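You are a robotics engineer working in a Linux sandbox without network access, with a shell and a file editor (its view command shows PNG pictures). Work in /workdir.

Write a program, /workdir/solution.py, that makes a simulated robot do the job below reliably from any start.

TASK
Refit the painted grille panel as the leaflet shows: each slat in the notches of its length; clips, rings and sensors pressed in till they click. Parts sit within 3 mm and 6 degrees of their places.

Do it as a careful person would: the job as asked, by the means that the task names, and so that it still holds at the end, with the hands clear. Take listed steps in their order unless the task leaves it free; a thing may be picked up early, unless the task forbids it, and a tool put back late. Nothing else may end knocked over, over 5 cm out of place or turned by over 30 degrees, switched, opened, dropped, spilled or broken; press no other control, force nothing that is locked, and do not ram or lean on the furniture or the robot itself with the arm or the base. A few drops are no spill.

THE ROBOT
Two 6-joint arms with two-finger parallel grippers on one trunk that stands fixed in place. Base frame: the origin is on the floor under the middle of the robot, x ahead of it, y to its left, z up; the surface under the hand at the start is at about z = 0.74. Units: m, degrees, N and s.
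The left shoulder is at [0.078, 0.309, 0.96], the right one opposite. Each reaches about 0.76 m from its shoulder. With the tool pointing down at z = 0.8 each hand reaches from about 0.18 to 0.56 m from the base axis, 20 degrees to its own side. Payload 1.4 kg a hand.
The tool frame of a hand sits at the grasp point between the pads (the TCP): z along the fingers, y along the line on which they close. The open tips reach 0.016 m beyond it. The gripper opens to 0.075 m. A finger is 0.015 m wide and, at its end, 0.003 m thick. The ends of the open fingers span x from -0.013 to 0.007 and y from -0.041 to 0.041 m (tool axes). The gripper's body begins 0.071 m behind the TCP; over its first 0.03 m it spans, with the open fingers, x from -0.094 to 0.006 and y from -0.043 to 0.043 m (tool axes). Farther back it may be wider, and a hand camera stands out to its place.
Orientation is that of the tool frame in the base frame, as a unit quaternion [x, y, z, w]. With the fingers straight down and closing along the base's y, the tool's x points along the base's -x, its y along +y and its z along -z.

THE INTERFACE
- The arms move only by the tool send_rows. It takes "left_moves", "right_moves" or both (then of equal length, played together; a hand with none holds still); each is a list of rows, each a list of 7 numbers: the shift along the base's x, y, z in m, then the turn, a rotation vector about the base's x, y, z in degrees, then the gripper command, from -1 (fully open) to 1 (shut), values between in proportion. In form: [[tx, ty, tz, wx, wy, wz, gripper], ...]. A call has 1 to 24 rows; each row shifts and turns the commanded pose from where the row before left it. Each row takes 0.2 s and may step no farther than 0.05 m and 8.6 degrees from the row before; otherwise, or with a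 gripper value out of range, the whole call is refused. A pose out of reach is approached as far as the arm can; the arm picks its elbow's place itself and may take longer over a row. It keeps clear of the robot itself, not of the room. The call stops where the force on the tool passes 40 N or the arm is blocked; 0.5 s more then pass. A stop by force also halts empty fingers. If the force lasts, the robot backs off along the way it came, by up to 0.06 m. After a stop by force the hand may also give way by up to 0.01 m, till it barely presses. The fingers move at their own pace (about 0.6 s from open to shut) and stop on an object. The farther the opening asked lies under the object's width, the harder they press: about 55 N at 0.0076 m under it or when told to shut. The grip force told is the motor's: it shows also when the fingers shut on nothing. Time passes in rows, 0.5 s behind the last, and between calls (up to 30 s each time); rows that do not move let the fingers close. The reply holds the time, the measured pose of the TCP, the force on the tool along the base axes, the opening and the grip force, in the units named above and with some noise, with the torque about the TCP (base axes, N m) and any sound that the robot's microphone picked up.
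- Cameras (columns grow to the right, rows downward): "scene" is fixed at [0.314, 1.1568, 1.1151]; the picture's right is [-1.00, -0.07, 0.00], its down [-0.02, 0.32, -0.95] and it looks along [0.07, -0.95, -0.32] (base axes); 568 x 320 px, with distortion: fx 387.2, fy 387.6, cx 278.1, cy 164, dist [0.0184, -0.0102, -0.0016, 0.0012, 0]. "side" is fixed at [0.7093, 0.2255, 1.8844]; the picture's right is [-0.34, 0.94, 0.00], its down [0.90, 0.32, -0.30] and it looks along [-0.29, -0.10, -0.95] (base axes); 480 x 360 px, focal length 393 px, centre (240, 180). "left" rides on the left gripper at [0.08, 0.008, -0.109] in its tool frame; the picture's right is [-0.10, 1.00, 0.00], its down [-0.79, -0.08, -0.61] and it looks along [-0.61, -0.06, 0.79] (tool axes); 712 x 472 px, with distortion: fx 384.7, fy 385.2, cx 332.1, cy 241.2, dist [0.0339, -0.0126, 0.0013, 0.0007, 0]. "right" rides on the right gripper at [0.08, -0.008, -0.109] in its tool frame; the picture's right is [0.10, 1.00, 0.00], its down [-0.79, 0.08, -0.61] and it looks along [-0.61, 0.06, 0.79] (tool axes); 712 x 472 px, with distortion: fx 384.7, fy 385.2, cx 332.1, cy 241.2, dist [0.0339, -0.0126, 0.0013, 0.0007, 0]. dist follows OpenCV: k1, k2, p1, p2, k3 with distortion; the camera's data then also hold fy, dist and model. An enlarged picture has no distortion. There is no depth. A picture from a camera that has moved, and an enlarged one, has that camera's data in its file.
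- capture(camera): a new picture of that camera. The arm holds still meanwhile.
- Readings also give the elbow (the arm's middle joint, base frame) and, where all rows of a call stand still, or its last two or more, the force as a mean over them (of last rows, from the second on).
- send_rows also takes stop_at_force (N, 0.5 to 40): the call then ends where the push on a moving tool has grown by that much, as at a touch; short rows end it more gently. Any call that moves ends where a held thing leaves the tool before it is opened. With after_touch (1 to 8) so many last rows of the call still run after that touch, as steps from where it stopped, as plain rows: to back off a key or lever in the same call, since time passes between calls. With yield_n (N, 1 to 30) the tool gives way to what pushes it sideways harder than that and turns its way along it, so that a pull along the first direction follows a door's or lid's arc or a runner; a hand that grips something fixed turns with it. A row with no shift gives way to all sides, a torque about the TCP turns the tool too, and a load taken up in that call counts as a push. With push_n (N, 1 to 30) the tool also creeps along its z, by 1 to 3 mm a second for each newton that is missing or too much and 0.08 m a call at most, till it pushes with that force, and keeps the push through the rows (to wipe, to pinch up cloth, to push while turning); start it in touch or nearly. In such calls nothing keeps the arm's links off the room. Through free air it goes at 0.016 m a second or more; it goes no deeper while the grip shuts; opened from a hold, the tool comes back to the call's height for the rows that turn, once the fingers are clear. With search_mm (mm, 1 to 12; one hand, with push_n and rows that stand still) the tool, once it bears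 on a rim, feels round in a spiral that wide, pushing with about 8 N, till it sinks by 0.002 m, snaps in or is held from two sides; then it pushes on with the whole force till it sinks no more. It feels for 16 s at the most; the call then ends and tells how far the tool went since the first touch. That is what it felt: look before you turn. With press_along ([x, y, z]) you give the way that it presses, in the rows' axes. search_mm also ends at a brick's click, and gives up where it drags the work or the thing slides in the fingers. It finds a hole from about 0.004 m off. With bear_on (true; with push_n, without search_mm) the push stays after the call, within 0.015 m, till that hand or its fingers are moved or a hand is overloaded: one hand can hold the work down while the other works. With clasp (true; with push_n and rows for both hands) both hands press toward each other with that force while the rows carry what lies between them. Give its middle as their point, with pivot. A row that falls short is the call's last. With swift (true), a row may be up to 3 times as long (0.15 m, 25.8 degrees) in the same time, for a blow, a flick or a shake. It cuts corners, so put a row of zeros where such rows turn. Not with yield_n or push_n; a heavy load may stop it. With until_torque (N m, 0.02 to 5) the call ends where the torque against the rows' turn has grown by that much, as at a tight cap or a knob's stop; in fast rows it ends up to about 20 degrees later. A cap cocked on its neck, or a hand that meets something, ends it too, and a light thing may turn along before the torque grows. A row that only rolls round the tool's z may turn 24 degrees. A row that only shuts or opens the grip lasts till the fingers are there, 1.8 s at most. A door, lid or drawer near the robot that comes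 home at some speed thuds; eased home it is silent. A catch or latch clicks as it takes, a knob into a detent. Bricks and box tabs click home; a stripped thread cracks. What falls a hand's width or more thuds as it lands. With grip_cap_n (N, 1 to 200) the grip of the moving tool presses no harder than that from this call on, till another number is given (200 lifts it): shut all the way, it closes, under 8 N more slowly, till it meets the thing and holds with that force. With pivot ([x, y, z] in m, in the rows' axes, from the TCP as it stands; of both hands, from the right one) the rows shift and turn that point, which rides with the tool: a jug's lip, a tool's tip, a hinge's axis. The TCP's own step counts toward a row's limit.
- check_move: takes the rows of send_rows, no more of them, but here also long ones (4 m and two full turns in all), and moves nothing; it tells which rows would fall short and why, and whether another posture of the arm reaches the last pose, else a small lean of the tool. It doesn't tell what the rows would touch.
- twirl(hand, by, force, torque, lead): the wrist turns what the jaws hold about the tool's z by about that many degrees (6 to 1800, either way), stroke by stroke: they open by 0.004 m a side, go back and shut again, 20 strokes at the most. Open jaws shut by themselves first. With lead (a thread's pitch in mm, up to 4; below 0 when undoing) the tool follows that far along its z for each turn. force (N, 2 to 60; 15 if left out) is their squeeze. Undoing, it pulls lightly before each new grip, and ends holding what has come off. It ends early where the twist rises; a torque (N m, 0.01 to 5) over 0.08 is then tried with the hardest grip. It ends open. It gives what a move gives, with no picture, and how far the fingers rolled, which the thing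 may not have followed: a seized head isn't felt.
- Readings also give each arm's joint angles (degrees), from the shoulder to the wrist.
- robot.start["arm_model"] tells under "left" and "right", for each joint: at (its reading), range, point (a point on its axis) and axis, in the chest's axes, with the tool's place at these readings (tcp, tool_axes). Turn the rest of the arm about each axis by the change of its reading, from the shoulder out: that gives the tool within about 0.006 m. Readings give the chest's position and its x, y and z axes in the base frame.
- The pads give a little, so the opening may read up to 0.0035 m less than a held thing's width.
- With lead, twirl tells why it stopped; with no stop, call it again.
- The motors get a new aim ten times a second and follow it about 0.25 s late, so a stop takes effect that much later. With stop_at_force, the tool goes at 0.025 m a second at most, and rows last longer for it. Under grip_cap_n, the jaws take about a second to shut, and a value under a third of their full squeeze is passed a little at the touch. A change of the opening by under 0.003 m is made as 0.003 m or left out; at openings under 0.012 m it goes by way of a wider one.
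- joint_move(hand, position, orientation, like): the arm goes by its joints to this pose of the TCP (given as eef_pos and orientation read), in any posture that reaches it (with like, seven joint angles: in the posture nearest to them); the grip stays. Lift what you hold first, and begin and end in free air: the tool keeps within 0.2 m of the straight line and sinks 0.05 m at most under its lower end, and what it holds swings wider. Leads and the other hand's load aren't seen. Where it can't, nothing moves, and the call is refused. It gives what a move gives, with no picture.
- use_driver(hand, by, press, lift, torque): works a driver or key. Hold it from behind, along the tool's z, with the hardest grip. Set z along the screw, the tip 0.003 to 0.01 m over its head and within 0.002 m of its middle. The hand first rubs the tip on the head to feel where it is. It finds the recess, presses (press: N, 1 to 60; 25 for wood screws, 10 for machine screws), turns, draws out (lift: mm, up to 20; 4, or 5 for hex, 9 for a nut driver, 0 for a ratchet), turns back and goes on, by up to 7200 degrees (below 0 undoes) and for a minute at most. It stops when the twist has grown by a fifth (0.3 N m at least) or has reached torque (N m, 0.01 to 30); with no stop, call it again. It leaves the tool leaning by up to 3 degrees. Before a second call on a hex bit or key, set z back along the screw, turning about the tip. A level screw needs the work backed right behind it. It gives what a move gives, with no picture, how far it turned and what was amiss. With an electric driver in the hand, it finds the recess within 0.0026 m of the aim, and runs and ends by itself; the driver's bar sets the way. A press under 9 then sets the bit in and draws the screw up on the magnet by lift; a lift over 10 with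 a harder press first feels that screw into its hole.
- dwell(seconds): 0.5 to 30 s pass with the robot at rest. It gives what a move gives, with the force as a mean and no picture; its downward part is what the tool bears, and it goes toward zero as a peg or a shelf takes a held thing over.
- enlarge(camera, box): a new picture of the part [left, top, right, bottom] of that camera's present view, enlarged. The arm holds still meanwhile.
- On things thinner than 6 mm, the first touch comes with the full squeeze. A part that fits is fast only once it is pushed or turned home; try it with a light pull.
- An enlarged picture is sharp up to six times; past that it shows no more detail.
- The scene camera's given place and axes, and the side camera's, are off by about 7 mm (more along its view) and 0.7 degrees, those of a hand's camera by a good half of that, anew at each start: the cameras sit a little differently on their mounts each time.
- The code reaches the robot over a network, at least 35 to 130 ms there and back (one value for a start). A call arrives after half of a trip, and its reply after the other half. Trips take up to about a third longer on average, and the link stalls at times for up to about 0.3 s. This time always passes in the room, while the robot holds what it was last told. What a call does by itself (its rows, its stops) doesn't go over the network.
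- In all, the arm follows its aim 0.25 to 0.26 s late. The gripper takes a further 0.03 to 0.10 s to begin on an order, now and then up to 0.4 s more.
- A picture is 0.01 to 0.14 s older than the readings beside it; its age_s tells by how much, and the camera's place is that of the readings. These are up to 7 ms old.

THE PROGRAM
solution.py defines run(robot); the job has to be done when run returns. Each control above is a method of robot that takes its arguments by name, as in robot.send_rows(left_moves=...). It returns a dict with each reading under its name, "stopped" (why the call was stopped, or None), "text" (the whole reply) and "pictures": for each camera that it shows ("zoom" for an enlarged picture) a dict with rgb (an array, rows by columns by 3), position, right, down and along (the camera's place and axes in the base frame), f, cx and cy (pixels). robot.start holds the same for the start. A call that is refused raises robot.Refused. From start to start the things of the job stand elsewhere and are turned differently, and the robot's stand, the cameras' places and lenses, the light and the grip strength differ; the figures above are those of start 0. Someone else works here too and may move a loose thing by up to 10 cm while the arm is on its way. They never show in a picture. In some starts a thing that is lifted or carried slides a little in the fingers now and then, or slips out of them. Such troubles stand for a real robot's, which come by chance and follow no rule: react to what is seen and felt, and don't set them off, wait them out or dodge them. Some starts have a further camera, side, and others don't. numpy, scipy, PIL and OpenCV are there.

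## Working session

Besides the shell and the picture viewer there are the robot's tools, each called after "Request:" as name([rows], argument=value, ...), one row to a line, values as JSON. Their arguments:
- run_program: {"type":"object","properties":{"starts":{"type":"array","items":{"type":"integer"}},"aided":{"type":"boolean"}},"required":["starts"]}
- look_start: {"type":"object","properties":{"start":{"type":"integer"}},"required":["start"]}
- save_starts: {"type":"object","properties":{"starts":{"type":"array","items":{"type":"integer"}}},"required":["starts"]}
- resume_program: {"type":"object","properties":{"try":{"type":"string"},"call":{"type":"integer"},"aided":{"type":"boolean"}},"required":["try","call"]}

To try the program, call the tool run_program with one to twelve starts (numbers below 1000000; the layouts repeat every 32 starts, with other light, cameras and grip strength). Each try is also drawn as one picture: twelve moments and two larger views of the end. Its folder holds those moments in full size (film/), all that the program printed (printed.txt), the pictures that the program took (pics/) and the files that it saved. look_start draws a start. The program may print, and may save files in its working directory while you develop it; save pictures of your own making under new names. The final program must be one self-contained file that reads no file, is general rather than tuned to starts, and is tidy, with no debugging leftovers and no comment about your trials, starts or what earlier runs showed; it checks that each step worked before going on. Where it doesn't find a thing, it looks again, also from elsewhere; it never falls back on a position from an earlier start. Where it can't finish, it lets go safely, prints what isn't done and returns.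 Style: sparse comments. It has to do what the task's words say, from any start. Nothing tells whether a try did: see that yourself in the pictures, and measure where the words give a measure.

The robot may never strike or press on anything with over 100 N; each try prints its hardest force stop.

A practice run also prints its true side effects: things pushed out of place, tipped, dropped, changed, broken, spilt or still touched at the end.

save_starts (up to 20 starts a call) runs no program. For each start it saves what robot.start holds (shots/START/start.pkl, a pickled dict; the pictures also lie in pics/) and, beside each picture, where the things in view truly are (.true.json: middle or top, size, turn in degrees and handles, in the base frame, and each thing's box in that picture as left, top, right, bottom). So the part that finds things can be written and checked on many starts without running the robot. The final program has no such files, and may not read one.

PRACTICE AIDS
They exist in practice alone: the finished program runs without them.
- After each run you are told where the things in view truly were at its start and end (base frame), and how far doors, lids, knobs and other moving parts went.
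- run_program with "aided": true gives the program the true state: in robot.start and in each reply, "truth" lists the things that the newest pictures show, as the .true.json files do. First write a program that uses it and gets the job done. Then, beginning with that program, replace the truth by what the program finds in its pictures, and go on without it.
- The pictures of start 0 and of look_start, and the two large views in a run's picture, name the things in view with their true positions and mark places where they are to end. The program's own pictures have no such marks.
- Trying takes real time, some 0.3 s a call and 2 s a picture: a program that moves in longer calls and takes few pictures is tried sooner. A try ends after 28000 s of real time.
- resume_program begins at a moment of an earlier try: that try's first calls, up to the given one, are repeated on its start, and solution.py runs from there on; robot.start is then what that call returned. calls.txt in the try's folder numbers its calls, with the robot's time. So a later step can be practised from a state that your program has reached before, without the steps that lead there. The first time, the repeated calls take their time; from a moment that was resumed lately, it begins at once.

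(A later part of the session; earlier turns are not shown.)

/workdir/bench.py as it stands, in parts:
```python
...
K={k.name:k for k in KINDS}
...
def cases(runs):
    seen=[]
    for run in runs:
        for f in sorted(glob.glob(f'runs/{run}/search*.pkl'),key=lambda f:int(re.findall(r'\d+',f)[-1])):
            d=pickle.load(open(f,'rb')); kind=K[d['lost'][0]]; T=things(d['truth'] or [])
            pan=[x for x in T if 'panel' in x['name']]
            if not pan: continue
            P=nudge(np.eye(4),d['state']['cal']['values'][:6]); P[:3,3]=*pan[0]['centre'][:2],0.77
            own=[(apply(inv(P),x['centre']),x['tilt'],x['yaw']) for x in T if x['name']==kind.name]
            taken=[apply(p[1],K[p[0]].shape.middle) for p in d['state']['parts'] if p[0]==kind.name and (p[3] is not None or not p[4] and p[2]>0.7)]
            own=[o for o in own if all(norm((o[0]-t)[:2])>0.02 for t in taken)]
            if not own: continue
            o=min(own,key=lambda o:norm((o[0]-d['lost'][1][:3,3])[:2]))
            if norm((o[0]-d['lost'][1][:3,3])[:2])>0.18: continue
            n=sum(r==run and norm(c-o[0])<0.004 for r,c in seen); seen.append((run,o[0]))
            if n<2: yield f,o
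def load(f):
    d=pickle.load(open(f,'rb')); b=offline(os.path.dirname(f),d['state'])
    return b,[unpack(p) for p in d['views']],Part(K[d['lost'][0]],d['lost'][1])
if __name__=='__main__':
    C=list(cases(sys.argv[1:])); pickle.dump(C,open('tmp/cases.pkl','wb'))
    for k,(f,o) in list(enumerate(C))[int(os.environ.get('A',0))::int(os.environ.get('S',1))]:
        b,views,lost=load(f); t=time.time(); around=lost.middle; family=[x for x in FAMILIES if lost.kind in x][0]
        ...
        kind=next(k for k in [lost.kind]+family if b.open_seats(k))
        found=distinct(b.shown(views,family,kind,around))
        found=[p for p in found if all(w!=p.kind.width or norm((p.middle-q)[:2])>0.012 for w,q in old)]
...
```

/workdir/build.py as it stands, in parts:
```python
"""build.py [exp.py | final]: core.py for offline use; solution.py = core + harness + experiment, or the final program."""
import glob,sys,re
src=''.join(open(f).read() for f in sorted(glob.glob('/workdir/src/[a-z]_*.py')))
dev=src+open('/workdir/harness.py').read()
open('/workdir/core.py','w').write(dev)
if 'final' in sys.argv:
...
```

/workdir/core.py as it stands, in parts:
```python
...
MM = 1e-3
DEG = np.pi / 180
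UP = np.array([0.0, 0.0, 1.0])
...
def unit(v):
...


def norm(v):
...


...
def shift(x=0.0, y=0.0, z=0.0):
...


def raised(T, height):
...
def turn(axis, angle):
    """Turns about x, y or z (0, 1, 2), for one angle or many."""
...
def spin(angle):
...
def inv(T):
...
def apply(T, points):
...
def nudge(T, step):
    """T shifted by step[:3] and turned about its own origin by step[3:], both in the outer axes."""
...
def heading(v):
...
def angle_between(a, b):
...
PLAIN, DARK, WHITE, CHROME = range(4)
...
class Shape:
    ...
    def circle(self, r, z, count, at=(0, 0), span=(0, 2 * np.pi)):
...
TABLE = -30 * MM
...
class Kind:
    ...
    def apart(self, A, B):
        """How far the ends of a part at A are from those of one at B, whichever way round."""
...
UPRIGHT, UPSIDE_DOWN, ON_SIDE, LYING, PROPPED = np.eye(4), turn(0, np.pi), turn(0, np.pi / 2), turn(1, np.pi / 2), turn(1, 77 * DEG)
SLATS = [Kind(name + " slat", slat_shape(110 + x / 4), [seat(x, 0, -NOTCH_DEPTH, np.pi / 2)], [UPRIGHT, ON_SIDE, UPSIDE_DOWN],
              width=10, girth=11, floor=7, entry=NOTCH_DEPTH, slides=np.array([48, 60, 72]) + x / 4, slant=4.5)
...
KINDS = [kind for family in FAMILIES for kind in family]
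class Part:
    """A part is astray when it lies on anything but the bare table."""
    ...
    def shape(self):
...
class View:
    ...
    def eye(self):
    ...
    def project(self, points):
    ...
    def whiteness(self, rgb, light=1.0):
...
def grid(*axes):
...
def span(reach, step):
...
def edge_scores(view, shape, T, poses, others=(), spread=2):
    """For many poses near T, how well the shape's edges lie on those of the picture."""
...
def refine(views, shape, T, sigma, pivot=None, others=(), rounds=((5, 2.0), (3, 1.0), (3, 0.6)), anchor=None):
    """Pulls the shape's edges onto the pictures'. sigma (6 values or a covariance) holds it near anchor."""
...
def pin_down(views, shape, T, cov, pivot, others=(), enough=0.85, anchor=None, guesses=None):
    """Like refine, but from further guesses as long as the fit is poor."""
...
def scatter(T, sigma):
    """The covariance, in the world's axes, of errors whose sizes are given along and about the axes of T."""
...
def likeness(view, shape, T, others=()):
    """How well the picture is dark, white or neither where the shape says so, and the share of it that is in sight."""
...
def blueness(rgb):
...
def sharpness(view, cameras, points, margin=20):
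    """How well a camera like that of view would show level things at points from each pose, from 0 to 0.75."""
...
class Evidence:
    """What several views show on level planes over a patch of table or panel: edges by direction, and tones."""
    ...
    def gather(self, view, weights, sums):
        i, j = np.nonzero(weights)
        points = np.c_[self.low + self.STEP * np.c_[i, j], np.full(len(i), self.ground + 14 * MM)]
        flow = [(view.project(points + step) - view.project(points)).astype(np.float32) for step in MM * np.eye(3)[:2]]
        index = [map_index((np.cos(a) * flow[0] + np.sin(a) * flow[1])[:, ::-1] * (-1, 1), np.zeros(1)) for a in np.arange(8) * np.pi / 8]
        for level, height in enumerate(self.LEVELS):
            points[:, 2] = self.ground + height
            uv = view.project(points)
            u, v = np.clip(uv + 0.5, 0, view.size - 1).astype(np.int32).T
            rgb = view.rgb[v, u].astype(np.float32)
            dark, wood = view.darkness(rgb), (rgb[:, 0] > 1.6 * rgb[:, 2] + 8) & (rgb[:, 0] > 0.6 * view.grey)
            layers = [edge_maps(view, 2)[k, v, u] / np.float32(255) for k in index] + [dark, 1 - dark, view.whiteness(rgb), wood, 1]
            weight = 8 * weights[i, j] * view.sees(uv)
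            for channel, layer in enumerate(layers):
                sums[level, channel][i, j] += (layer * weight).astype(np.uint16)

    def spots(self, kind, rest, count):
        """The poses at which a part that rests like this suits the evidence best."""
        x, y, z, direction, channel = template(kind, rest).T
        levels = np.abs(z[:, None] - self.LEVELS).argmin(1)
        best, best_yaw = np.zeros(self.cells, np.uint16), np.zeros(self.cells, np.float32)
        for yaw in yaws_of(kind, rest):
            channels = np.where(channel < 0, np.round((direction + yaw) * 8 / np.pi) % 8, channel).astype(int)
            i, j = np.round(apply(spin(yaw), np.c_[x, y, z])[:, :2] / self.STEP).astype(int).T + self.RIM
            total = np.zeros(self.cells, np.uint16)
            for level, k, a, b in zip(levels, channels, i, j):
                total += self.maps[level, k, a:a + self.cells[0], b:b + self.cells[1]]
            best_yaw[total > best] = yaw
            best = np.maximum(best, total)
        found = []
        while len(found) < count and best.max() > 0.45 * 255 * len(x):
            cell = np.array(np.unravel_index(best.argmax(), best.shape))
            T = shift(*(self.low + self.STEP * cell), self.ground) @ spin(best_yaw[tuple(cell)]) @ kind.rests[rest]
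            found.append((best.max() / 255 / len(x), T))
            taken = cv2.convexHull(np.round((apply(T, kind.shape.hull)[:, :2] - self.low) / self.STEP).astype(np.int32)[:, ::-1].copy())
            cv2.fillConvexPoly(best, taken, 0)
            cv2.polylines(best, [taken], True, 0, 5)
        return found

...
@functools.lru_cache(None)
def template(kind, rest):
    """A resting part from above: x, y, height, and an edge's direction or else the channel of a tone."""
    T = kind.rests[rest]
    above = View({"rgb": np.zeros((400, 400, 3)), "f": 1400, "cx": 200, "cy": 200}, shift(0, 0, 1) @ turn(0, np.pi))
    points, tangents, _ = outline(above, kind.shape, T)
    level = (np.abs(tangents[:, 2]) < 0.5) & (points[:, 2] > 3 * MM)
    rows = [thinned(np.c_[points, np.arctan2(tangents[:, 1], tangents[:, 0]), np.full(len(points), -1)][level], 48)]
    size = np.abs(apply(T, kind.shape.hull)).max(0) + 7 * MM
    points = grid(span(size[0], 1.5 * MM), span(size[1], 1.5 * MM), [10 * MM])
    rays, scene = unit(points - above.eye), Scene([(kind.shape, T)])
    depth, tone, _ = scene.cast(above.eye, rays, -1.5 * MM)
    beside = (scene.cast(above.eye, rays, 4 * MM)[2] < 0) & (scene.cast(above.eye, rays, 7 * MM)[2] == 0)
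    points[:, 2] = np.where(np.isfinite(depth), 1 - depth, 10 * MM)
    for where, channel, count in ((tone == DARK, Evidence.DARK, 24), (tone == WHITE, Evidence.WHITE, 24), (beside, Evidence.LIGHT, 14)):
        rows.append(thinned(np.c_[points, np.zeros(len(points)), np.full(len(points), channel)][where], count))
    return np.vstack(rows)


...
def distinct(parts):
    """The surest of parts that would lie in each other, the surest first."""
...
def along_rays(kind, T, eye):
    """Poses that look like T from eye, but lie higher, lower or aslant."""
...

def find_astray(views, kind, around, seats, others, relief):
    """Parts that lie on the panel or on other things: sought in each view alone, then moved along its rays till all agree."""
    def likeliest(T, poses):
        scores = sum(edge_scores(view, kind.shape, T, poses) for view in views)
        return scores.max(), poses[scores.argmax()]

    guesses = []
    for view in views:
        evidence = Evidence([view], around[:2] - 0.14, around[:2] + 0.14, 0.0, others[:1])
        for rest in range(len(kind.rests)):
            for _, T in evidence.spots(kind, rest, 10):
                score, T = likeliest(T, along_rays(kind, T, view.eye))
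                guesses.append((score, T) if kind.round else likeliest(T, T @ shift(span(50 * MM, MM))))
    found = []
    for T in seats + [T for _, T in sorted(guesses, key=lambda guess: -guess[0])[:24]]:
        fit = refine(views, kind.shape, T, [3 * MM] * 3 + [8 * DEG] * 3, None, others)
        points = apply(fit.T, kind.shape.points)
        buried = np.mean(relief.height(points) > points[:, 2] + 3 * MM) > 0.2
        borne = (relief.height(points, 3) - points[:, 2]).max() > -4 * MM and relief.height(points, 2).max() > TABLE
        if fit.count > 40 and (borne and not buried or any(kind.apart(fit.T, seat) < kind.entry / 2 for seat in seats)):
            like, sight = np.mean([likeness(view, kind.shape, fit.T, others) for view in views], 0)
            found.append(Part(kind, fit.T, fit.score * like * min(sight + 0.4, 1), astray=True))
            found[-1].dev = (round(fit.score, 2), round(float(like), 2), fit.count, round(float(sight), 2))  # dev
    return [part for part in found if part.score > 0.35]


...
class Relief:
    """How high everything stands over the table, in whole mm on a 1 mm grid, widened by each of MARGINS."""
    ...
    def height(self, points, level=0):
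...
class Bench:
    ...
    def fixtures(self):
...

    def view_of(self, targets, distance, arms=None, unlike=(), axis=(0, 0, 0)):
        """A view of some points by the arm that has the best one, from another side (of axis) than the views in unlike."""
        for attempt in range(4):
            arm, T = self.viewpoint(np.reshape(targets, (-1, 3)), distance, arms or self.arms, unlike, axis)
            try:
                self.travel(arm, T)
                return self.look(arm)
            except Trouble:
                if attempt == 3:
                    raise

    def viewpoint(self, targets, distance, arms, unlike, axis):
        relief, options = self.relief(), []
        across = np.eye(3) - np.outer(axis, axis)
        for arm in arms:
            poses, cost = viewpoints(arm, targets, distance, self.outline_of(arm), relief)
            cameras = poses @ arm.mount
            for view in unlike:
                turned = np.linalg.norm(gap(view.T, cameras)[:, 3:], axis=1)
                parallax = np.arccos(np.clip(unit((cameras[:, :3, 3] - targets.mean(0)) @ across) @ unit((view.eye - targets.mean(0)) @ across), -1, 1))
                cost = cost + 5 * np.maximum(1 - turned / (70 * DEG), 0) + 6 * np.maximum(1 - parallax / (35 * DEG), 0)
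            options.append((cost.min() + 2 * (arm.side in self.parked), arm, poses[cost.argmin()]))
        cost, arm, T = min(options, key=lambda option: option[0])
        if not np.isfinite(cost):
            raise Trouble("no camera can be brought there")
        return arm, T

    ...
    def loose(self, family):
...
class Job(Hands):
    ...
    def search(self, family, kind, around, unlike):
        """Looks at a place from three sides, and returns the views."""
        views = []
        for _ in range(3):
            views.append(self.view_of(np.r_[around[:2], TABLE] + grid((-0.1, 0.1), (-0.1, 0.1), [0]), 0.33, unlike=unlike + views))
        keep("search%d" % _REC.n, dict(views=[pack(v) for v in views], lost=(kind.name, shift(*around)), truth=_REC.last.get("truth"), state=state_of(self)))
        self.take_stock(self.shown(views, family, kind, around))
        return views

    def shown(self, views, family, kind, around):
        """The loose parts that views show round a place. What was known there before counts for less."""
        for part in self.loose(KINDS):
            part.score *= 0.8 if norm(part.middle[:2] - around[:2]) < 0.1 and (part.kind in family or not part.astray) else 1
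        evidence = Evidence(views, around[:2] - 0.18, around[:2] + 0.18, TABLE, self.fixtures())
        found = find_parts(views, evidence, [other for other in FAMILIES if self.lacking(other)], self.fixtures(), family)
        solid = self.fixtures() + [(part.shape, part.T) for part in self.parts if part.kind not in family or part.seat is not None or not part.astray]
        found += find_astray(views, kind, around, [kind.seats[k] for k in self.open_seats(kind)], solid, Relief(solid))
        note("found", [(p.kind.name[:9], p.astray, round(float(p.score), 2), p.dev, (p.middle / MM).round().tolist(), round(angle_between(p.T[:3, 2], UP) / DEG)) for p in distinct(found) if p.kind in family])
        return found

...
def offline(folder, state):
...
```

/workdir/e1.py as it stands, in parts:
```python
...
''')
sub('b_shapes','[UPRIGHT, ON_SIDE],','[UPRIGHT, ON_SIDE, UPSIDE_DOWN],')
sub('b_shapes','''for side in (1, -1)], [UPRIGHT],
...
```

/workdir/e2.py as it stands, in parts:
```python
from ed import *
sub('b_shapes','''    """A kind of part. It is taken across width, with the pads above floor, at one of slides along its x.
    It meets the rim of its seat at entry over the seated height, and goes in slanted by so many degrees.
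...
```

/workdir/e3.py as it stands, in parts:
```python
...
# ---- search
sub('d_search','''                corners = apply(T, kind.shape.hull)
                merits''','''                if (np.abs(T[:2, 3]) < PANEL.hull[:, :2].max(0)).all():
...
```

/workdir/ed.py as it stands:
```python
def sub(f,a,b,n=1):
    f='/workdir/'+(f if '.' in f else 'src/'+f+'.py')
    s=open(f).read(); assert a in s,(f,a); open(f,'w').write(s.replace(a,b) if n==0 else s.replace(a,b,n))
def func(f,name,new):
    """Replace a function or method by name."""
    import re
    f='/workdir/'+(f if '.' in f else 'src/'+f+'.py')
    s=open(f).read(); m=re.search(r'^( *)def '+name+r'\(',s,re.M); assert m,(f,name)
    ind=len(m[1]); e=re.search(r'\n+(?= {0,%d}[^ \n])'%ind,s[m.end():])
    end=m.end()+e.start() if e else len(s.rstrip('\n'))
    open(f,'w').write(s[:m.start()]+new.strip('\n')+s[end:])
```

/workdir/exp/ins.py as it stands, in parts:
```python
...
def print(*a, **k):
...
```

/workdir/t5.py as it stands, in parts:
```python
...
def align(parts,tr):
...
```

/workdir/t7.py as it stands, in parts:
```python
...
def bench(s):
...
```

```bash
cd /workdir; python3 - <<'E'
s=open('bench.py').read()
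a=s.index("            pan=[x"); b=s.index("            own=[(apply")
s=s[:a]+"""            if not T: continue
            from t5 import align
            P=nudge(np.eye(4),d['state']['cal']['values'][:6]*(1,1,1,0,0,1)); P[2,3]=0.77
            tr=[(x['name'],apply(inv(P),x['centre'])) for x in T]; tr+=tr[:1]*16
            P=P@inv(align([Part(K[p[0]],p[1],p[2]) for p in d['state']['parts']],tr))
"""+s[b:]
open('bench.py','w').write(s)
E
R="014_start3207 014_start3208 014_start3209 014_start5 015_start10"
(A=0 S=2 timeout 3000 python3 bench.py $R > tmp/b0.txt 2>&1 &) ; A=1 S=2 timeout 560 python3 bench.py $R > tmp/b1.txt 2>&1 ; sleep 15; sort -n tmp/b0.txt tmp/b1.txt
```

```text
0 3207/69 longest slat [34, 29, 4] t5 LLL 9s  
1 3207/89 hortest slat [-110, -49, -25] t90 LLL 13s *T0.81/d1/t90 A0.53/d83/t93 T0.47/d17/t90 
2 3207/135 short slat [-19, 33, -2] t91 LLL 11s T0.49/d79/t0 *A0.46/d2/t88 A0.38/d65/t10 ['e trim0.70']
3 3207/158 short slat [-19, 33, -2] t91 LLL 9s T0.89/d125/t90 T0.63/d178/t0 T0.52/d144/t180 
4 3207/199 longest slat [36, 29, 4] t5 LLL 11s A0.60/d55/t97 A0.41/d14/t92 ['e trim0.66']
5 3207/294 side trim [-86, 288, -22] t0 LLL 7s *T0.86/d1/t0 T0.48/d54/t104 T0.46/d104/t104 
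6 3207/311 side trim [-44, 249, -16] t168 LLL 7s *A0.87/d1/t168 T0.53/d182/t180 A0.47/d163/t167 
7 3207/327 side trim [-44, 249, -16] t168 LLL 7s *T0.93/d6/t180 T0.49/d24/t180 T0.46/d21/t104 
8 3207/346 side trim [-2, -122, 12] t3 LLL 7s *A0.89/d1/t3 T0.57/d184/t104 T0.46/d150/t180 
9 3207/387 side trim [-17, 111, 23] t10 LL- 7s *A0.84/d2/t10 A0.83/d144/t169 T0.51/d213/t104 
10 3207/439 side trim [-11, 112, 23] t9 LL- 6s *A0.82/d2/t9 A0.76/d145/t169 A0.52/d121/t112 
11 3207/495 side trim [-7, 106, 23] t9 LL- 7s A0.72/d151/t169 *A0.67/d10/t171 T0.49/d202/t104 
12 3207/528 side trim [-13, 111, 20] t6 LLL 6s *A0.85/d2/t5 A0.82/d145/t169 T0.52/d202/t104 
13 3207/581 side trim [-16, 111, 19] t6 LLL 9s *A0.89/d2/t5 T0.50/d169/t104 A0.50/d66/t101 
14 3207/652 push clip [-195, -193, -20] t90 LLL 6s *T0.95/d2/t90 T0.66/d251/t94 T0.45/d167/t89 
15 3207/670 push clip [-7, -54, -8] t90 LLL 4s T0.91/d202/t94 T0.49/d141/t88 T0.46/d137/t94 
16 3207/683 push clip [-7, -54, -8] t90 LLL 4s T0.57/d116/t180 T0.54/d107/t180 T0.54/d143/t87 
17 3207/720 push clip [-30, -79, -7] t101 LLL 6s T0.82/d188/t92 A0.54/d49/t171 T0.53/d140/t89 
18 3207/730 push clip [-4, -48, -9] t90 LLL 6s T0.67/d207/t89 T0.58/d141/t88 T0.50/d211/t88 
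19 3207/828 push clip [-29, -79, -7] t101 LLL 8s T0.52/d99/t92 T0.46/d88/t91 T0.44/d83/t89 
20 3207/869 fog light [51, 290, -13] t0 LLL 7s *T0.60/d5/t0 
21 3207/886 fog light [12, 372, -13] t0 LLL 11s T0.60/d15/t64 
22 3207/983 fog light [13, 372, -13] t0 --L 5s *T0.86/d5/t0 ['sensor0.60']
23 3207/1002 fog light [26, 177, 12] t46 L-L 9s *A0.65/d5/t44 
24 3207/1076 g light ring [51, 166, 16] t19 LLL 8s *A0.63/d7/t20 A0.38/d146/t30 ['sensor0.60']
25 3207/1110 rking sensor [164, 271, -20] t77 LL- 6s *T0.87/d6/t77 T0.54/d200/t71 
26 3207/1128 rking sensor [149, 185, -17] t180 L-L 9s *T0.89/d3/t180 
27 3207/1153 rking sensor [80, 355, -20] t77 -L- 7s *T0.88/d5/t78 T0.58/d133/t71 T0.50/d160/t0 
28 3208/72 long slat [-170, -135, -10] t5 LLL 13s *A0.74/d2/t5 T0.36/d50/t0 ['h clip0.64']
29 3208/89 long slat [-31, -74, 3] t90 LLL 10s A0.37/d41/t158 ['h clip0.55']
30 3208/124 short slat [-13, -1, 11] t12 LLL 9s A0.56/d64/t179 *A0.41/d4/t4 
31 3208/171 hortest slat [-71, -68, 11] t0 LLL 8s A0.45/d33/t176 
32 3208/198 long slat [-33, -73, 3] t90 LLL 8s A0.57/d37/t0 A0.56/d70/t6 A0.50/d84/t175 
33 3209/162 short slat [-55, 33, 9] t91 LLL 10s *A0.44/d1/t92 A0.39/d42/t170 
34 3209/170 short slat [-55, 33, 9] t91 LLL 11s T0.58/d169/t180 *A0.48/d1/t93 
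35 3209/195 longest slat [13, -5, 6] t3 LLL 9s T0.87/d205/t0 T0.79/d248/t90 T0.45/d186/t0 
36 3209/223 side trim [-10, 139, 19] t9 LLL 5s *A0.78/d0/t9 T0.66/d174/t103 A0.57/d81/t98 
37 3209/257 side trim [1, 112, 20] t10 -LL 5s *A0.76/d1/t9 T0.63/d153/t103 T0.45/d172/t104 
38 3209/302 side trim [2, 109, 18] t11 LL- 5s *A0.84/d1/t11 T0.66/d154/t103 T0.60/d103/t103 ['h clip0.58']
39 3209/321 side trim [130, -41, -22] t0 LLL 9s *T0.88/d0/t0 T0.52/d288/t180 T0.52/d82/t104 
40 3209/389 side trim [-181, -438, -22] t0 -L- 7s *T0.73/d3/t0 T0.50/d17/t180 T0.37/d164/t180 ['h clip0.56']
41 3209/495 side trim [133, 42, -22] t180 LLL 6s *T0.99/d1/t180 T0.62/d87/t104 T0.56/d24/t180 
42 5/135 short slat [-14, -2, 6] t10 LLL 6s *A0.58/d6/t11 A0.46/d24/t166 A0.38/d42/t168 
43 5/188 short slat [-15, -5, 6] t6 LLL 6s A0.59/d18/t175 *A0.57/d4/t4 A0.37/d29/t173 
44 5/247 longest slat [-153, 132, -19] t0 LLL 6s *T0.77/d2/t0 
45 5/290 longest slat [-154, 130, -19] t0 LLL 7s  ['h clip0.55']
46 5/478 longest slat [-147, 134, -19] t0 LLL 6s *T0.74/d7/t0 T0.56/d17/t179 
47 5/912 side trim [-105, -251, -22] t0 LLL 8s *T0.93/d5/t0 T0.51/d89/t180 T0.49/d86/t104 
48 5/946 side trim [2, -112, 14] t0 LLL 8s *A0.82/d4/t0 T0.46/d132/t180 T0.46/d217/t104 
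49 5/996 side trim [-1, -112, 12] t3 -LL 7s *A0.81/d10/t177 T0.49/d129/t180 T0.48/d179/t104 
50 5/1449 rking sensor [145, 298, -17] t0 --L 4s T0.91/d12/t0 T0.36/d158/t72 
51 5/1550 rking sensor [145, 299, -17] t0 --L 4s T0.90/d10/t0 
52 10/393 hortest slat [-149, -183, -19] t0 L-L 6s *T0.68/d1/t0 T0.43/d20/t0 
53 10/877 push clip [119, -93, -21] t90 LLL 5s *T0.95/d2/t90 A0.41/d133/t126 A0.36/d121/t93 
54 10/884 push clip [119, -93, -21] t90 LLL 3s *T0.97/d1/t88 A0.43/d97/t56 A0.39/d125/t112 
```

```bash
cd /workdir; cat > t34.py <<'E'
from bench import *
C=pickle.load(open('tmp/cases.pkl','rb')); rows=[]
for k in map(int,sys.argv[1:]):
    f,o=C[k]; b,views,lost=load(f); row=[]
    for v in views:
        im=v.rgb.copy(); u=v.project(o[0]).astype(int)
        im=cv2.copyMakeBorder(im,200,200,200,200,0); cv2.circle(im,(int(u[0])+200,int(u[1])+200),3,(255,0,0),1)
        u=np.clip(u,0,v.size)
        row.append(im[u[1]+50:u[1]+350,u[0]:u[0]+400])
    rows.append(np.hstack(row)); print(k,lost.kind.name,o,[(p.kind.name,p.seat) for p in b.parts if p.seat is not None])
cv2.imwrite('tmp/a.png',np.vstack(rows)[:,:,::-1])
E
python3 t34.py 0 35 31 29
```

```text
0 longest slat (array([0., 0., 0.]), 5, -84.0) []
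35 longest slat (array([ 0., -0.,  0.]), 3, 90.0) [('long slat', 0), ('shortest slat', 0), ('short slat', 0)]
31 shortest slat (array([-0.1, -0.1,  0. ]), 0, -89.0) [('long slat', 0), ('short slat', 0), ('longest slat', 0)]
29 long slat (array([-0. , -0.1,  0. ]), 90, -104.0) []
```

View /workdir/tmp/a.png

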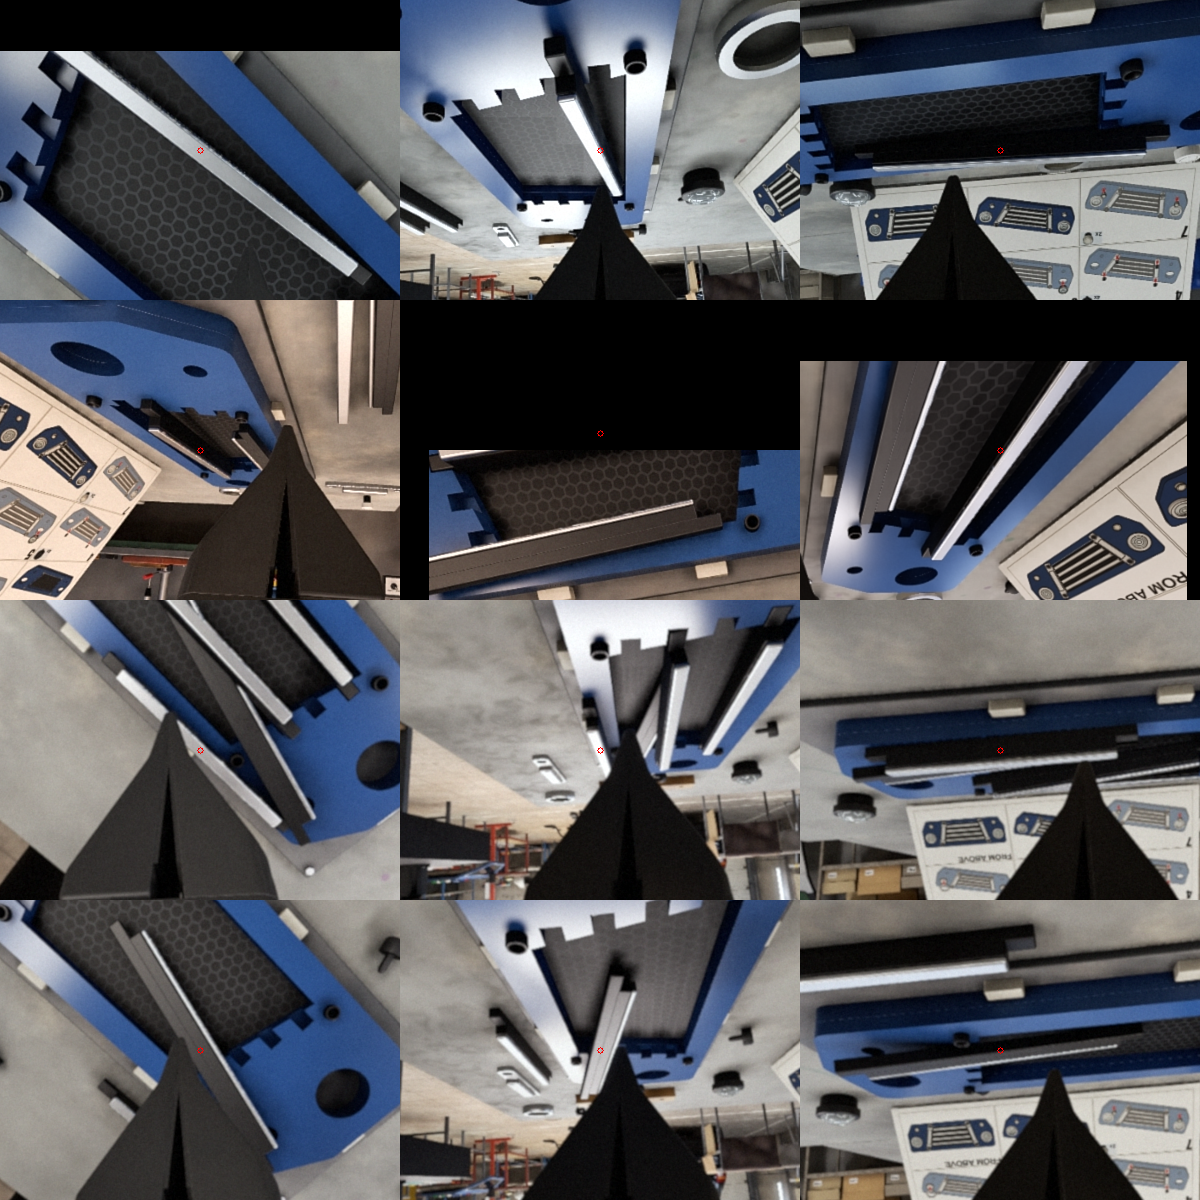

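```bash
cd /workdir; cat > t35.py <<'E'
from bench import *
C=pickle.load(open('tmp/cases.pkl','rb'))
for k in map(int,sys.argv[1:]):
    f,o=C[k]; b,views,lost=load(f); kind=lost.kind; others=b.fixtures()+[(p.shape,p.T) for p in b.parts if p.seat is not None]
    yaw=o[2]*DEG-b.calibration.values[5]; res=[]
    for flip in (0,np.pi):
        for R in ([turn(1,o[1]*DEG)] if o[1]<45 else [turn(0,np.pi/2)@turn(2,a*DEG) for a in (-5,0,5)]):
            T=shift(*o[0])@spin(yaw+flip)@R@shift(*-kind.shape.middle)
            fit=pin_down(views,kind.shape,T,scatter(T,(2*MM,2*MM,2*MM,3*DEG,1.5*DEG,DEG)),o[0],others,0.9)
            res.append((fit.score,fit))
    fit=max(res,key=lambda r:r[0])[1]
    L=np.array([likeness(v,kind.shape,fit.T,others) for v in views])
    print(k,kind.name,o[1],round(fit.score,2),fit.count,'like',L[:,0].round(2).tolist(),'sight',L[:,1].round(2).tolist(),'d',round(norm(apply(fit.T,kind.shape.middle)-o[0])/MM,1),
      'per view',[round(refine([v],kind.shape,fit.T,[.3*MM]*3+[.2*DEG]*3,None,others).score,2) for v in views],'steep',[round(angle_between(v.eye-o[0],UP)/DEG) for v in views],
      'es',[round(float(edge_scores(v,kind.shape,fit.T,fit.T[None])[0]),2) for v in views])
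E
python3 t35.py 0 2 3 4 29 30 31 32 33 34 35 42 43
```

```text
0 longest slat 5 0.52 211 like [1.0, 1.0, 0.62] sight [0.79, 0.95, 1.0] d 2.3 per view [0.6, 0.45, 0.57] steep [10, 65, 68] es [0.78, 0.74, 0.68]
2 short slat 91 0.71 169 like [1.0, 0.49, 0.51] sight [1.0, 1.0, 0.72] d 1.7 per view [0.77, 0.65, 0.58] steep [15, 63, 60] es [0.67, 0.72, 0.7]
3 short slat 91 0.72 68 like [1.0, 1.0, 1.0] sight [0.82, 0.38, 0.47] d 1.0 per view [0.74, 0.5, 0.83] steep [65, 12, 42] es [0.77, 0.34, 0.48]
4 longest slat 5 0.66 128 like [1.0, 1.0, 1.0] sight [0.16, 0.29, 0.49] d 1.4 per view [0.71, 0.59, 0.66] steep [7, 70, 66] es [0.58, 0.6, 0.88]
29 long slat 90 0.76 137 like [0.63, 0.16, 1.0] sight [0.75, 0.81, 0.99] d 1.6 per view [0.79, 0.64, 0.86] steep [12, 70, 67] es [0.56, 0.67, 0.74]
30 short slat 12 0.51 110 like [1.0, 1.0, 0.95] sight [0.58, 0.92, 0.41] d 3.3 per view [0.39, 0.59, 0.47] steep [59, 69, 69] es [0.43, 0.5, 0.4]
31 shortest slat 0 0.65 211 like [0.97, 1.0, 1.0] sight [0.83, 0.67, 0.97] d 1.6 per view [0.62, 0.68, 0.74] steep [17, 73, 68] es [0.71, 0.9, 0.78]
32 long slat 90 0.53 178 like [1.0, 0.05, 0.31] sight [0.78, 0.67, 0.64] d 1.8 per view [0.65, 0.6, 0.4] steep [47, 64, 63] es [0.55, 0.44, 0.43]
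33 short slat 91 0.7 268 like [1.0, 0.12, 0.81] sight [1.0, 1.0, 1.0] d 1.1 per view [0.78, 0.58, 0.76] steep [54, 55, 12] es [0.69, 0.77, 0.79]
34 short slat 91 0.68 246 like [0.29, 0.84, 1.0] sight [0.97, 1.0, 1.0] d 0.9 per view [0.62, 0.73, 0.68] steep [53, 21, 63] es [0.72, 0.79, 0.67]
35 longest slat 3 0.61 108 like [1.0, 1.0, 1.0] sight [0.29, 0.0, 0.35] d 0.8 per view [0.52, 0.0, 0.68] steep [74, 30, 52] es [0.66, 0.37, 0.9]
42 short slat 10 0.67 156 like [1.0, 0.17, 1.0] sight [0.64, 0.37, 0.93] d 4.2 per view [0.96, 0.39, 0.55] steep [15, 68, 25] es [0.99, 0.56, 0.71]
43 short slat 6 0.66 160 like [1.0, 1.0, 1.0] sight [0.62, 0.46, 0.88] d 3.0 per view [0.88, 0.8, 0.55] steep [15, 68, 24] es [0.93, 0.52, 0.72]
```

```bash
cd /workdir; cat > t36.py <<'E'
from bench import *
C=pickle.load(open('tmp/cases.pkl','rb'))
def true(k):
    f,o=C[k]; b,views,lost=load(f); kind=lost.kind; others=b.fixtures()+[(p.shape,p.T) for p in b.parts if p.seat is not None]
    yaw=o[2]*DEG-b.calibration.values[5]; res=[]
    for flip in (0,np.pi):
        for R in ([turn(1,o[1]*DEG)] if o[1]<45 else [turn(0,np.pi/2)@turn(2,a*DEG) for a in (-5,0,5)]):
            T=shift(*o[0])@spin(yaw+flip)@R@shift(*-kind.shape.middle)
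            fit=pin_down(views,kind.shape,T,scatter(T,(2*MM,2*MM,2*MM,3*DEG,1.5*DEG,DEG)),o[0],others,0.9)
            res.append((fit.score,fit))
    return b,views,lost,max(res,key=lambda r:r[0])[1].T,others
if __name__=='__main__':
  for k in map(int,sys.argv[1:]):
    b,views,lost,TT,others=true(k); kind=lost.kind; around=lost.middle
    def likeliest(T, poses):
        scores = sum(edge_scores(view, kind.shape, T, poses) for view in views)
        return scores.max(), poses[scores.argmax()]
    def rel(T):
        d=apply(inv(TT),apply(T,kind.ends))/MM; d=d[np.argsort(-d[:,0])]-kind.ends/MM
        return np.r_[d[:,0].mean(),d[:,1],d[:,2]].round().astype(int).tolist()
    print(k,'around',(around/MM).round(),'true',round(likeliest(TT,TT[None])[0],2)); G=[]
    for i,view in enumerate(views):
        evidence = Evidence([view], around[:2] - 0.14, around[:2] + 0.14, 0.0, others[:1])
        for rest in range(len(kind.rests)):
            for j,(r, T0) in enumerate(evidence.spots(kind, rest, 10)):
                score, T = likeliest(T0, along_rays(kind, T0, view.eye))
                s2,T2=likeliest(T, T @ shift(span(50 * MM, MM)))
                G.append((s2,i,rest,j,round(r,2),rel(T0),rel(T2),kind.apart(T2,TT)))
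    G.sort(key=lambda g:-g[0])
    for n,g in enumerate(G):
        if n<2 or g[-1]<0.02 or max(map(abs,g[5][1:3]))<9: print('   ',n,round(g[0],2),*g[1:-1])
E
python3 t36.py 0 31 4 29
```

```text
0 around [42. -4. 39.] true 2.19
    0 1.62 0 1 2 0.51 [31, -6, 20, 19, -5] [32, -5, 20, 7, -8]
    1 1.61 1 2 3 0.47 [-64, 8, 33, 15, -8] [22, 2, 26, -1, -15]
31 around [-38.  -2.  36.] true 2.39
    0 2.03 0 0 7 0.46 [-48, 106, 110, 1, 1] [-43, 108, 112, -11, -11]
    1 1.79 2 0 0 0.72 [-57, 71, 61, 1, 0] [-59, 61, 61, 4, 0]
    31 1.15 1 0 7 0.52 [-164, 2, -1, 0, -1] [-120, -5, -8, -24, -24]
    38 1.12 1 2 2 0.57 [-92, -3, 8, 0, 0] [-33, -9, 6, -23, 7]
    59 0.8 1 1 2 0.56 [-94, -1, 3, -6, -6] [-61, -6, 4, -25, 1]
4 around [ 19.   1. -19.] true 2.06
    0 1.86 1 1 2 0.7 [28, -42, 13, 15, -7] [19, -15, -11, 4, 4]
    1 1.86 1 1 0 0.76 [4, -92, -54, 13, -9] [5, -48, -60, -10, -5]
    15 1.48 2 1 3 0.56 [4, -21, 0, 13, -9] [9, -15, -10, 6, 2]
29 around [ -7. -30.  36.] true 1.98
    0 1.57 1 1 1 0.57 [95, 33, 7, 18, 73] [90, 21, -8, 25, 82]
    1 1.41 0 0 4 0.53 [41, 28, 0, -25, 15] [29, 36, 18, -23, 18]
    66 0.83 2 1 7 0.61 [14, 6, -5, -132, 26] [4, 23, 9, -171, -9]
    67 0.8 2 1 5 0.64 [31, 4, 3, -145, 51] [43, -16, -4, -105, 77]
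    74 0.48 2 2 5 0.63 [-10, 6, 8, -112, 91] [-10, -7, 18, -97, 86]
```

```bash
cd /workdir; cat > e4.py <<'E'
from ed import *
sub('d_search','[dark, 1 - dark, view.whiteness(rgb), wood, 1]','[dark, (1 - dark) * (1 - blueness(rgb)), view.whiteness(rgb), wood, 1]')
sub('d_search','x, y, z, direction, channel = template(kind, rest).T','x, y, z, direction, channel = template(kind, rest, self.ground == TABLE).T')
sub('d_search','def template(kind, rest):','def template(kind, rest, on_table):')
sub('d_search','''    for where, channel, count in ((tone == DARK, Evidence.DARK, 24), (tone == WHITE, Evidence.WHITE, 24), (beside, Evidence.LIGHT, 14)):
''','''    light = (beside, Evidence.LIGHT, 14) if on_table else (tone == CHROME, Evidence.LIGHT, 20)
    for where, channel, count in ((tone == DARK, Evidence.DARK, 24 if on_table else 10), (tone == WHITE, Evidence.WHITE, 24), light):
''')
func('d_search','find_astray','''
def find_astray(views, kind, around, seats, others):
    """Parts that lie on the panel or on other things: sought in each view alone, then moved along its rays till all agree."""
    relief = Relief(others)

    def likeliest(T, poses):
        scores = sum(edge_scores(view, kind.shape, T, poses) for view in views)
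        return scores.max(), poses[scores.argmax()]

    def rests(T, play):
        points = apply(T, kind.shape.points)
        buried = np.mean(relief.height(points) > points[:, 2] + play) > 0.2
        return not buried and (relief.height(points, 3) - points[:, 2]).max() > -play and relief.height(points, 2).max() > TABLE

    guesses = []
    for view in views:
        evidence = Evidence([view], around[:2] - 0.16, around[:2] + 0.16, 0.0, others[:1])
        for rest in range(len(kind.rests)):
            for _, T in evidence.spots(kind, rest, 10):
                score, T = likeliest(T, along_rays(kind, T, view.eye))
                guesses.append((score, T) if kind.round else likeliest(T, T @ shift(span(90 * MM, MM))))
    guesses = [T for _, T in sorted(guesses, key=lambda guess: -guess[0]) if rests(T, 6 * MM)]
    found = []
    for T in seats + [raised(seat, kind.entry / 2) for seat in seats] + guesses[:16]:
        cov = scatter(T, [3 * MM] * 3 + [8 * DEG] * 3 if kind.round else [4 * MM, 3 * MM, 3 * MM, 5 * DEG, 2 * DEG, 1.5 * DEG])
        fit = pin_down(views, kind.shape, T, cov, apply(T, kind.shape.middle), others, 0.7)
        if fit.count > 40 and (rests(fit.T, 3.5 * MM) or any(kind.apart(fit.T, seat) < kind.entry / 2 for seat in seats)):
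            like, sight = np.median([likeness(view, kind.shape, fit.T, others) for view in views], 0)
            found.append(Part(kind, fit.T, fit.score * like * min(sight + 0.5, 1), astray=True))
            found[-1].dev = (round(fit.score, 2), round(float(like), 2), fit.count, round(float(sight), 2))  # dev
    return [part for part in found if part.score > 0.35]
''')
sub('j_job',', solid, Relief(solid))',', solid)')
E
python3 e4.py; python3 build.py; python3 - <<'E'
s=open('/workdir/bench.py').read()
s=s.replace("found=distinct(b.shown(views,family,kind,around))","new=b.shown(views,family,kind,around); found=[p for p in distinct(new+[q for q in b.loose(KINDS) if not q.astray and q.score>0.55]) if p in new]")
s=s.replace("C=list(cases(sys.argv[1:])); pickle.dump(C,open('tmp/cases.pkl','wb'))","""if sys.argv[1].isdigit() and '_' not in sys.argv[1]: C=pickle.load(open('tmp/cases.pkl','rb')); only=list(map(int,sys.argv[1:]))
    else: C=list(cases(sys.argv[1:])); pickle.dump(C,open('tmp/cases.pkl','wb')); only=range(len(C))""")
s=s.replace("list(enumerate(C))[int","[(k,C[k]) for k in only][int")
open('/workdir/bench.py','w').write(s)
E
cat > bb.sh <<'E'
#!/bin/bash
A=0 S=2 timeout 560 python3 bench.py "$@" > tmp/b0.txt 2>&1 &
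A=1 S=2 timeout 560 python3 bench.py "$@" > tmp/b1.txt 2>&1; wait; sort -n tmp/b0.txt tmp/b1.txt
E
chmod +x bb.sh; ./bb.sh 0 2 3 4 6 8 9 11 23 24 28 29 30 31 32 33 34 35 36 38 42 43 48 49
```

```text
0 3207/69 longest slat [34, 29, 4] t5 LLL 10s *A0.56/d1/t7 A0.53/d24/t173 
2 3207/135 short slat [-19, 33, -2] t91 LLL 12s A0.51/d46/t173 T0.49/d79/t0 *A0.35/d2/t89 ['e trim0.70']
3 3207/158 short slat [-19, 33, -2] t91 LLL 10s T0.89/d125/t90 T0.63/d178/t0 A0.61/d34/t103 
4 3207/199 longest slat [36, 29, 4] t5 LLL 12s A0.81/d55/t96 A0.42/d60/t175 T0.38/d157/t0 ['e trim0.66']
6 3207/311 side trim [-44, 249, -16] t168 LLL 10s *A0.88/d1/t169 A0.54/d223/t98 A0.48/d250/t109 
8 3207/346 side trim [-2, -122, 12] t3 LLL 9s *A0.94/d10/t176 T0.57/d184/t104 A0.47/d104/t118 
9 3207/387 side trim [-17, 111, 23] t10 LL- 10s *A0.85/d2/t10 A0.58/d106/t172 A0.54/d86/t174 
11 3207/495 side trim [-7, 106, 23] t9 LL- 10s *A0.78/d1/t10 A0.72/d151/t169 A0.55/d136/t118 
23 3207/1002 fog light [26, 177, 12] t46 L-L 13s *A0.64/d5/t45 
24 3207/1076 g light ring [51, 166, 16] t19 LLL 12s *A0.72/d7/t19 A0.55/d147/t161 A0.44/d34/t159 ['sensor0.60']
28 3208/72 long slat [-170, -135, -10] t5 LLL 12s *A0.74/d2/t5 T0.42/d40/t90 
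29 3208/89 long slat [-31, -74, 3] t90 LLL 11s A0.56/d21/t175 
30 3208/124 short slat [-13, -1, 11] t12 LLL 11s *A0.65/d2/t7 A0.54/d62/t178 
31 3208/171 hortest slat [-71, -68, 11] t0 LLL 12s *A0.65/d2/t0 A0.53/d33/t176 A0.43/d81/t13 
32 3208/198 long slat [-33, -73, 3] t90 LLL 11s A0.60/d70/t6 A0.58/d37/t0 
33 3209/162 short slat [-55, 33, 9] t91 LLL 13s *A0.59/d8/t177 A0.57/d108/t175 *A0.38/d5/t3 
34 3209/170 short slat [-55, 33, 9] t91 LLL 13s *A0.59/d8/t175 T0.58/d169/t180 *A0.49/d8/t4 
35 3209/195 longest slat [13, -5, 6] t3 LLL 11s T0.87/d205/t0 T0.79/d248/t90 T0.45/d186/t0 
36 3209/223 side trim [-10, 139, 19] t9 LLL 8s *A0.79/d0/t9 T0.66/d170/t103 A0.58/d83/t96 
38 3209/302 side trim [2, 109, 18] t11 LL- 8s *A0.86/d1/t11 T0.66/d154/t103 T0.60/d103/t103 ['h clip0.58']
42 5/135 short slat [-14, -2, 6] t10 LLL 10s *A0.73/d3/t4 A0.67/d19/t177 
43 5/188 short slat [-15, -5, 6] t6 LLL 10s *A0.66/d2/t4 A0.64/d17/t174 A0.60/d179/t172 
48 5/946 side trim [2, -112, 14] t0 LLL 11s *A0.82/d4/t0 T0.46/d132/t180 T0.46/d217/t104 
49 5/996 side trim [-1, -112, 12] t3 -LL 11s *A0.81/d10/t177 A0.51/d109/t103 T0.49/d129/t180 
```

```bash
cd /workdir; cat > e5.py <<'E'
from ed import *
sub('b_shapes','[UPRIGHT, ON_SIDE, UPSIDE_DOWN]','[UPRIGHT, ON_SIDE]')
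sub('d_search','''            found.append(Part(kind, fit.T, fit.score * like * min(sight + 0.5, 1), astray=True))
''','''            likely = 0.85 if fit.T[2, 2] < -0.5 else 1
            found.append(Part(kind, fit.T, likely * fit.score * np.sqrt(like) * min(sight + 0.5, 1), astray=True))
''')
sub('g_bench','def view_of(self, targets, distance, arms=None, unlike=(), axis=(0, 0, 0)):','def view_of(self, targets, distance, arms=None, unlike=(), axis=(0, 0, 0), steep=False):')
sub('g_bench','distance, arms or self.arms, unlike, axis)','distance, arms or self.arms, unlike, axis, steep)')
sub('g_bench','def viewpoint(self, targets, distance, arms, unlike, axis):','def viewpoint(self, targets, distance, arms, unlike, axis, steep):')
sub('g_bench','''            cameras = poses @ arm.mount
''','''            cameras = poses @ arm.mount
            cost += 30 * steep * (1 - unit(cameras[:, :3, 3] - targets.mean(0))[:, 2])
''')
sub('j_job','0.33, unlike=unlike + views))','0.33, unlike=unlike + views, steep=True))')
E
python3 e5.py; python3 build.py; ./bb.sh 0 2 3 4 6 8 11 28 29 30 31 32 33 34 35 42 43 49
cat > t37.py <<'E'
# which search views get chosen
from bench import *
b=offline('runs/014_start3207',max(int(re.findall(r'\d+',f)[-1]) for f in glob.glob('runs/014_start3207/state*.pkl')))
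for steep in (0,1):
  for around in ((0.04,0,0),(-0.04,-0.1,0),(0,0.18,0),(-0.2,0.1,0),(0.1,0.35,0),(-0.15,-0.45,0)):
    views=[];out=[]
    tg=np.r_[around[:2], TABLE] + grid((-0.1, 0.1), (-0.1, 0.1), [0])
    for _ in range(3):
        arm,T=b.viewpoint(tg,0.33,b.arms,views,(0,0,0),steep); v=arm.view(arm.lens); v.T=T@arm.mount; views.append(v)
        pts=np.r_[around[:2], TABLE+0.02]+grid(span(.12,.02),span(.12,.02),[0])
        out.append(f"{arm.side[0]} ob{angle_between(v.eye-tg.mean(0),UP)/DEG:.0f} az{heading(v.eye-tg.mean(0))/DEG:.0f} d{norm(v.eye-tg.mean(0)):.2f} cover{(sharpness(v,v.T[None],pts)>0).mean():.2f}")
    print(steep,around,out)
E
python3 t37.py
```

```text
0 3207/69 longest slat [34, 29, 4] t5 LLL 9s *A0.56/d1/t7 
2 3207/135 short slat [-19, 33, -2] t91 LLL 11s A0.55/d18/t10 T0.49/d79/t0 ['e trim0.70']
3 3207/158 short slat [-19, 33, -2] t91 LLL 9s T0.89/d125/t90 T0.63/d178/t0 A0.61/d34/t103 
4 3207/199 longest slat [36, 29, 4] t5 LLL 11s A0.81/d55/t96 A0.39/d18/t5 T0.38/d157/t0 ['e trim0.66']
6 3207/311 side trim [-44, 249, -16] t168 LLL 10s *A0.74/d1/t169 A0.54/d223/t98 A0.49/d186/t7 
8 3207/346 side trim [-2, -122, 12] t3 LLL 8s *A0.89/d1/t3 T0.57/d184/t104 A0.47/d104/t118 
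11 3207/495 side trim [-7, 106, 23] t9 LL- 10s *A0.78/d1/t10 A0.55/d136/t118 T0.49/d202/t104 
28 3208/72 long slat [-170, -135, -10] t5 LLL 10s *A0.74/d2/t5 T0.42/d40/t90 
29 3208/89 long slat [-31, -74, 3] t90 LLL 10s *A0.62/d1/t97 A0.42/d124/t4 
30 3208/124 short slat [-13, -1, 11] t12 LLL 11s *A0.65/d2/t7 A0.48/d56/t81 
31 3208/171 hortest slat [-71, -68, 11] t0 LLL 11s *A0.65/d2/t0 A0.45/d81/t13 A0.41/d164/t18 
32 3208/198 long slat [-33, -73, 3] t90 LLL 11s A0.60/d70/t6 A0.58/d37/t0 A0.39/d96/t7 
33 3209/162 short slat [-55, 33, 9] t91 LLL 11s *A0.63/d1/t92 A0.38/d74/t4 
34 3209/170 short slat [-55, 33, 9] t91 LLL 11s *A0.63/d1/t93 A0.48/d86/t94 A0.44/d226/t7 
35 3209/195 longest slat [13, -5, 6] t3 LLL 10s T0.87/d205/t0 T0.79/d248/t90 T0.45/d186/t0 
42 5/135 short slat [-14, -2, 6] t10 LLL 10s *A0.73/d3/t4 A0.61/d39/t93 A0.41/d96/t5 
43 5/188 short slat [-15, -5, 6] t6 LLL 9s *A0.66/d2/t4 A0.59/d16/t92 A0.49/d101/t8 
49 5/996 side trim [-1, -112, 12] t3 -LL 10s *A0.78/d3/t3 A0.54/d109/t103 A0.51/d124/t103 
0 (0.04, 0, 0) ['l ob62 az90 d0.33 cover0.96', 'l ob62 az178 d0.33 cover0.96', 'l ob8 az103 d0.33 cover0.73']
0 (-0.04, -0.1, 0) ['l ob52 az-174 d0.33 cover0.92', 'l ob62 az98 d0.33 cover0.97', 'r ob8 az-91 d0.33 cover0.75']
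0 (0, 0.18, 0) ['l ob3 az-111 d0.33 cover0.72', 'l ob62 az110 d0.33 cover0.96', 'l ob62 az-162 d0.33 cover0.98']
0 (-0.2, 0.1, 0) ['l ob13 az106 d0.33 cover0.72', 'r ob52 az-94 d0.33 cover0.89', 'l ob32 az-160 d0.33 cover0.79']
0 (0.1, 0.35, 0) ['l ob62 az-167 d0.33 cover0.96', 'l ob42 az170 d0.33 cover0.85', 'l ob62 az-123 d0.33 cover0.92']
0 (-0.15, -0.45, 0) ['l ob62 az91 d0.33 cover0.96', 'r ob3 az-35 d0.33 cover0.73', 'r ob32 az154 d0.33 cover0.80']
1 (0.04, 0, 0) ['l ob8 az103 d0.33 cover0.73', 'l ob32 az-161 d0.33 cover0.79', 'l ob32 az111 d0.33 cover0.78']
1 (-0.04, -0.1, 0) ['r ob8 az-91 d0.33 cover0.75', 'l ob32 az163 d0.33 cover0.78', 'l ob13 az26 d0.25 cover0.63']
1 (0, 0.18, 0) ['l ob3 az-111 d0.33 cover0.72', 'l ob22 az107 d0.33 cover0.76', 'l ob22 az-165 d0.33 cover0.75']
1 (-0.2, 0.1, 0) ['l ob8 az103 d0.33 cover0.73', 'l ob13 az-166 d0.33 cover0.72', 'l ob32 az68 d0.33 cover0.78']
1 (0.1, 0.35, 0) ['l ob42 az170 d0.33 cover0.85', 'l ob42 az-146 d0.33 cover0.82', 'l ob42 az148 d0.33 cover0.82']
1 (-0.15, -0.45, 0) ['r ob3 az-35 d0.33 cover0.73', 'r ob12 az115 d0.33 cover0.76', 'r ob22 az-161 d0.33 cover0.78']
```

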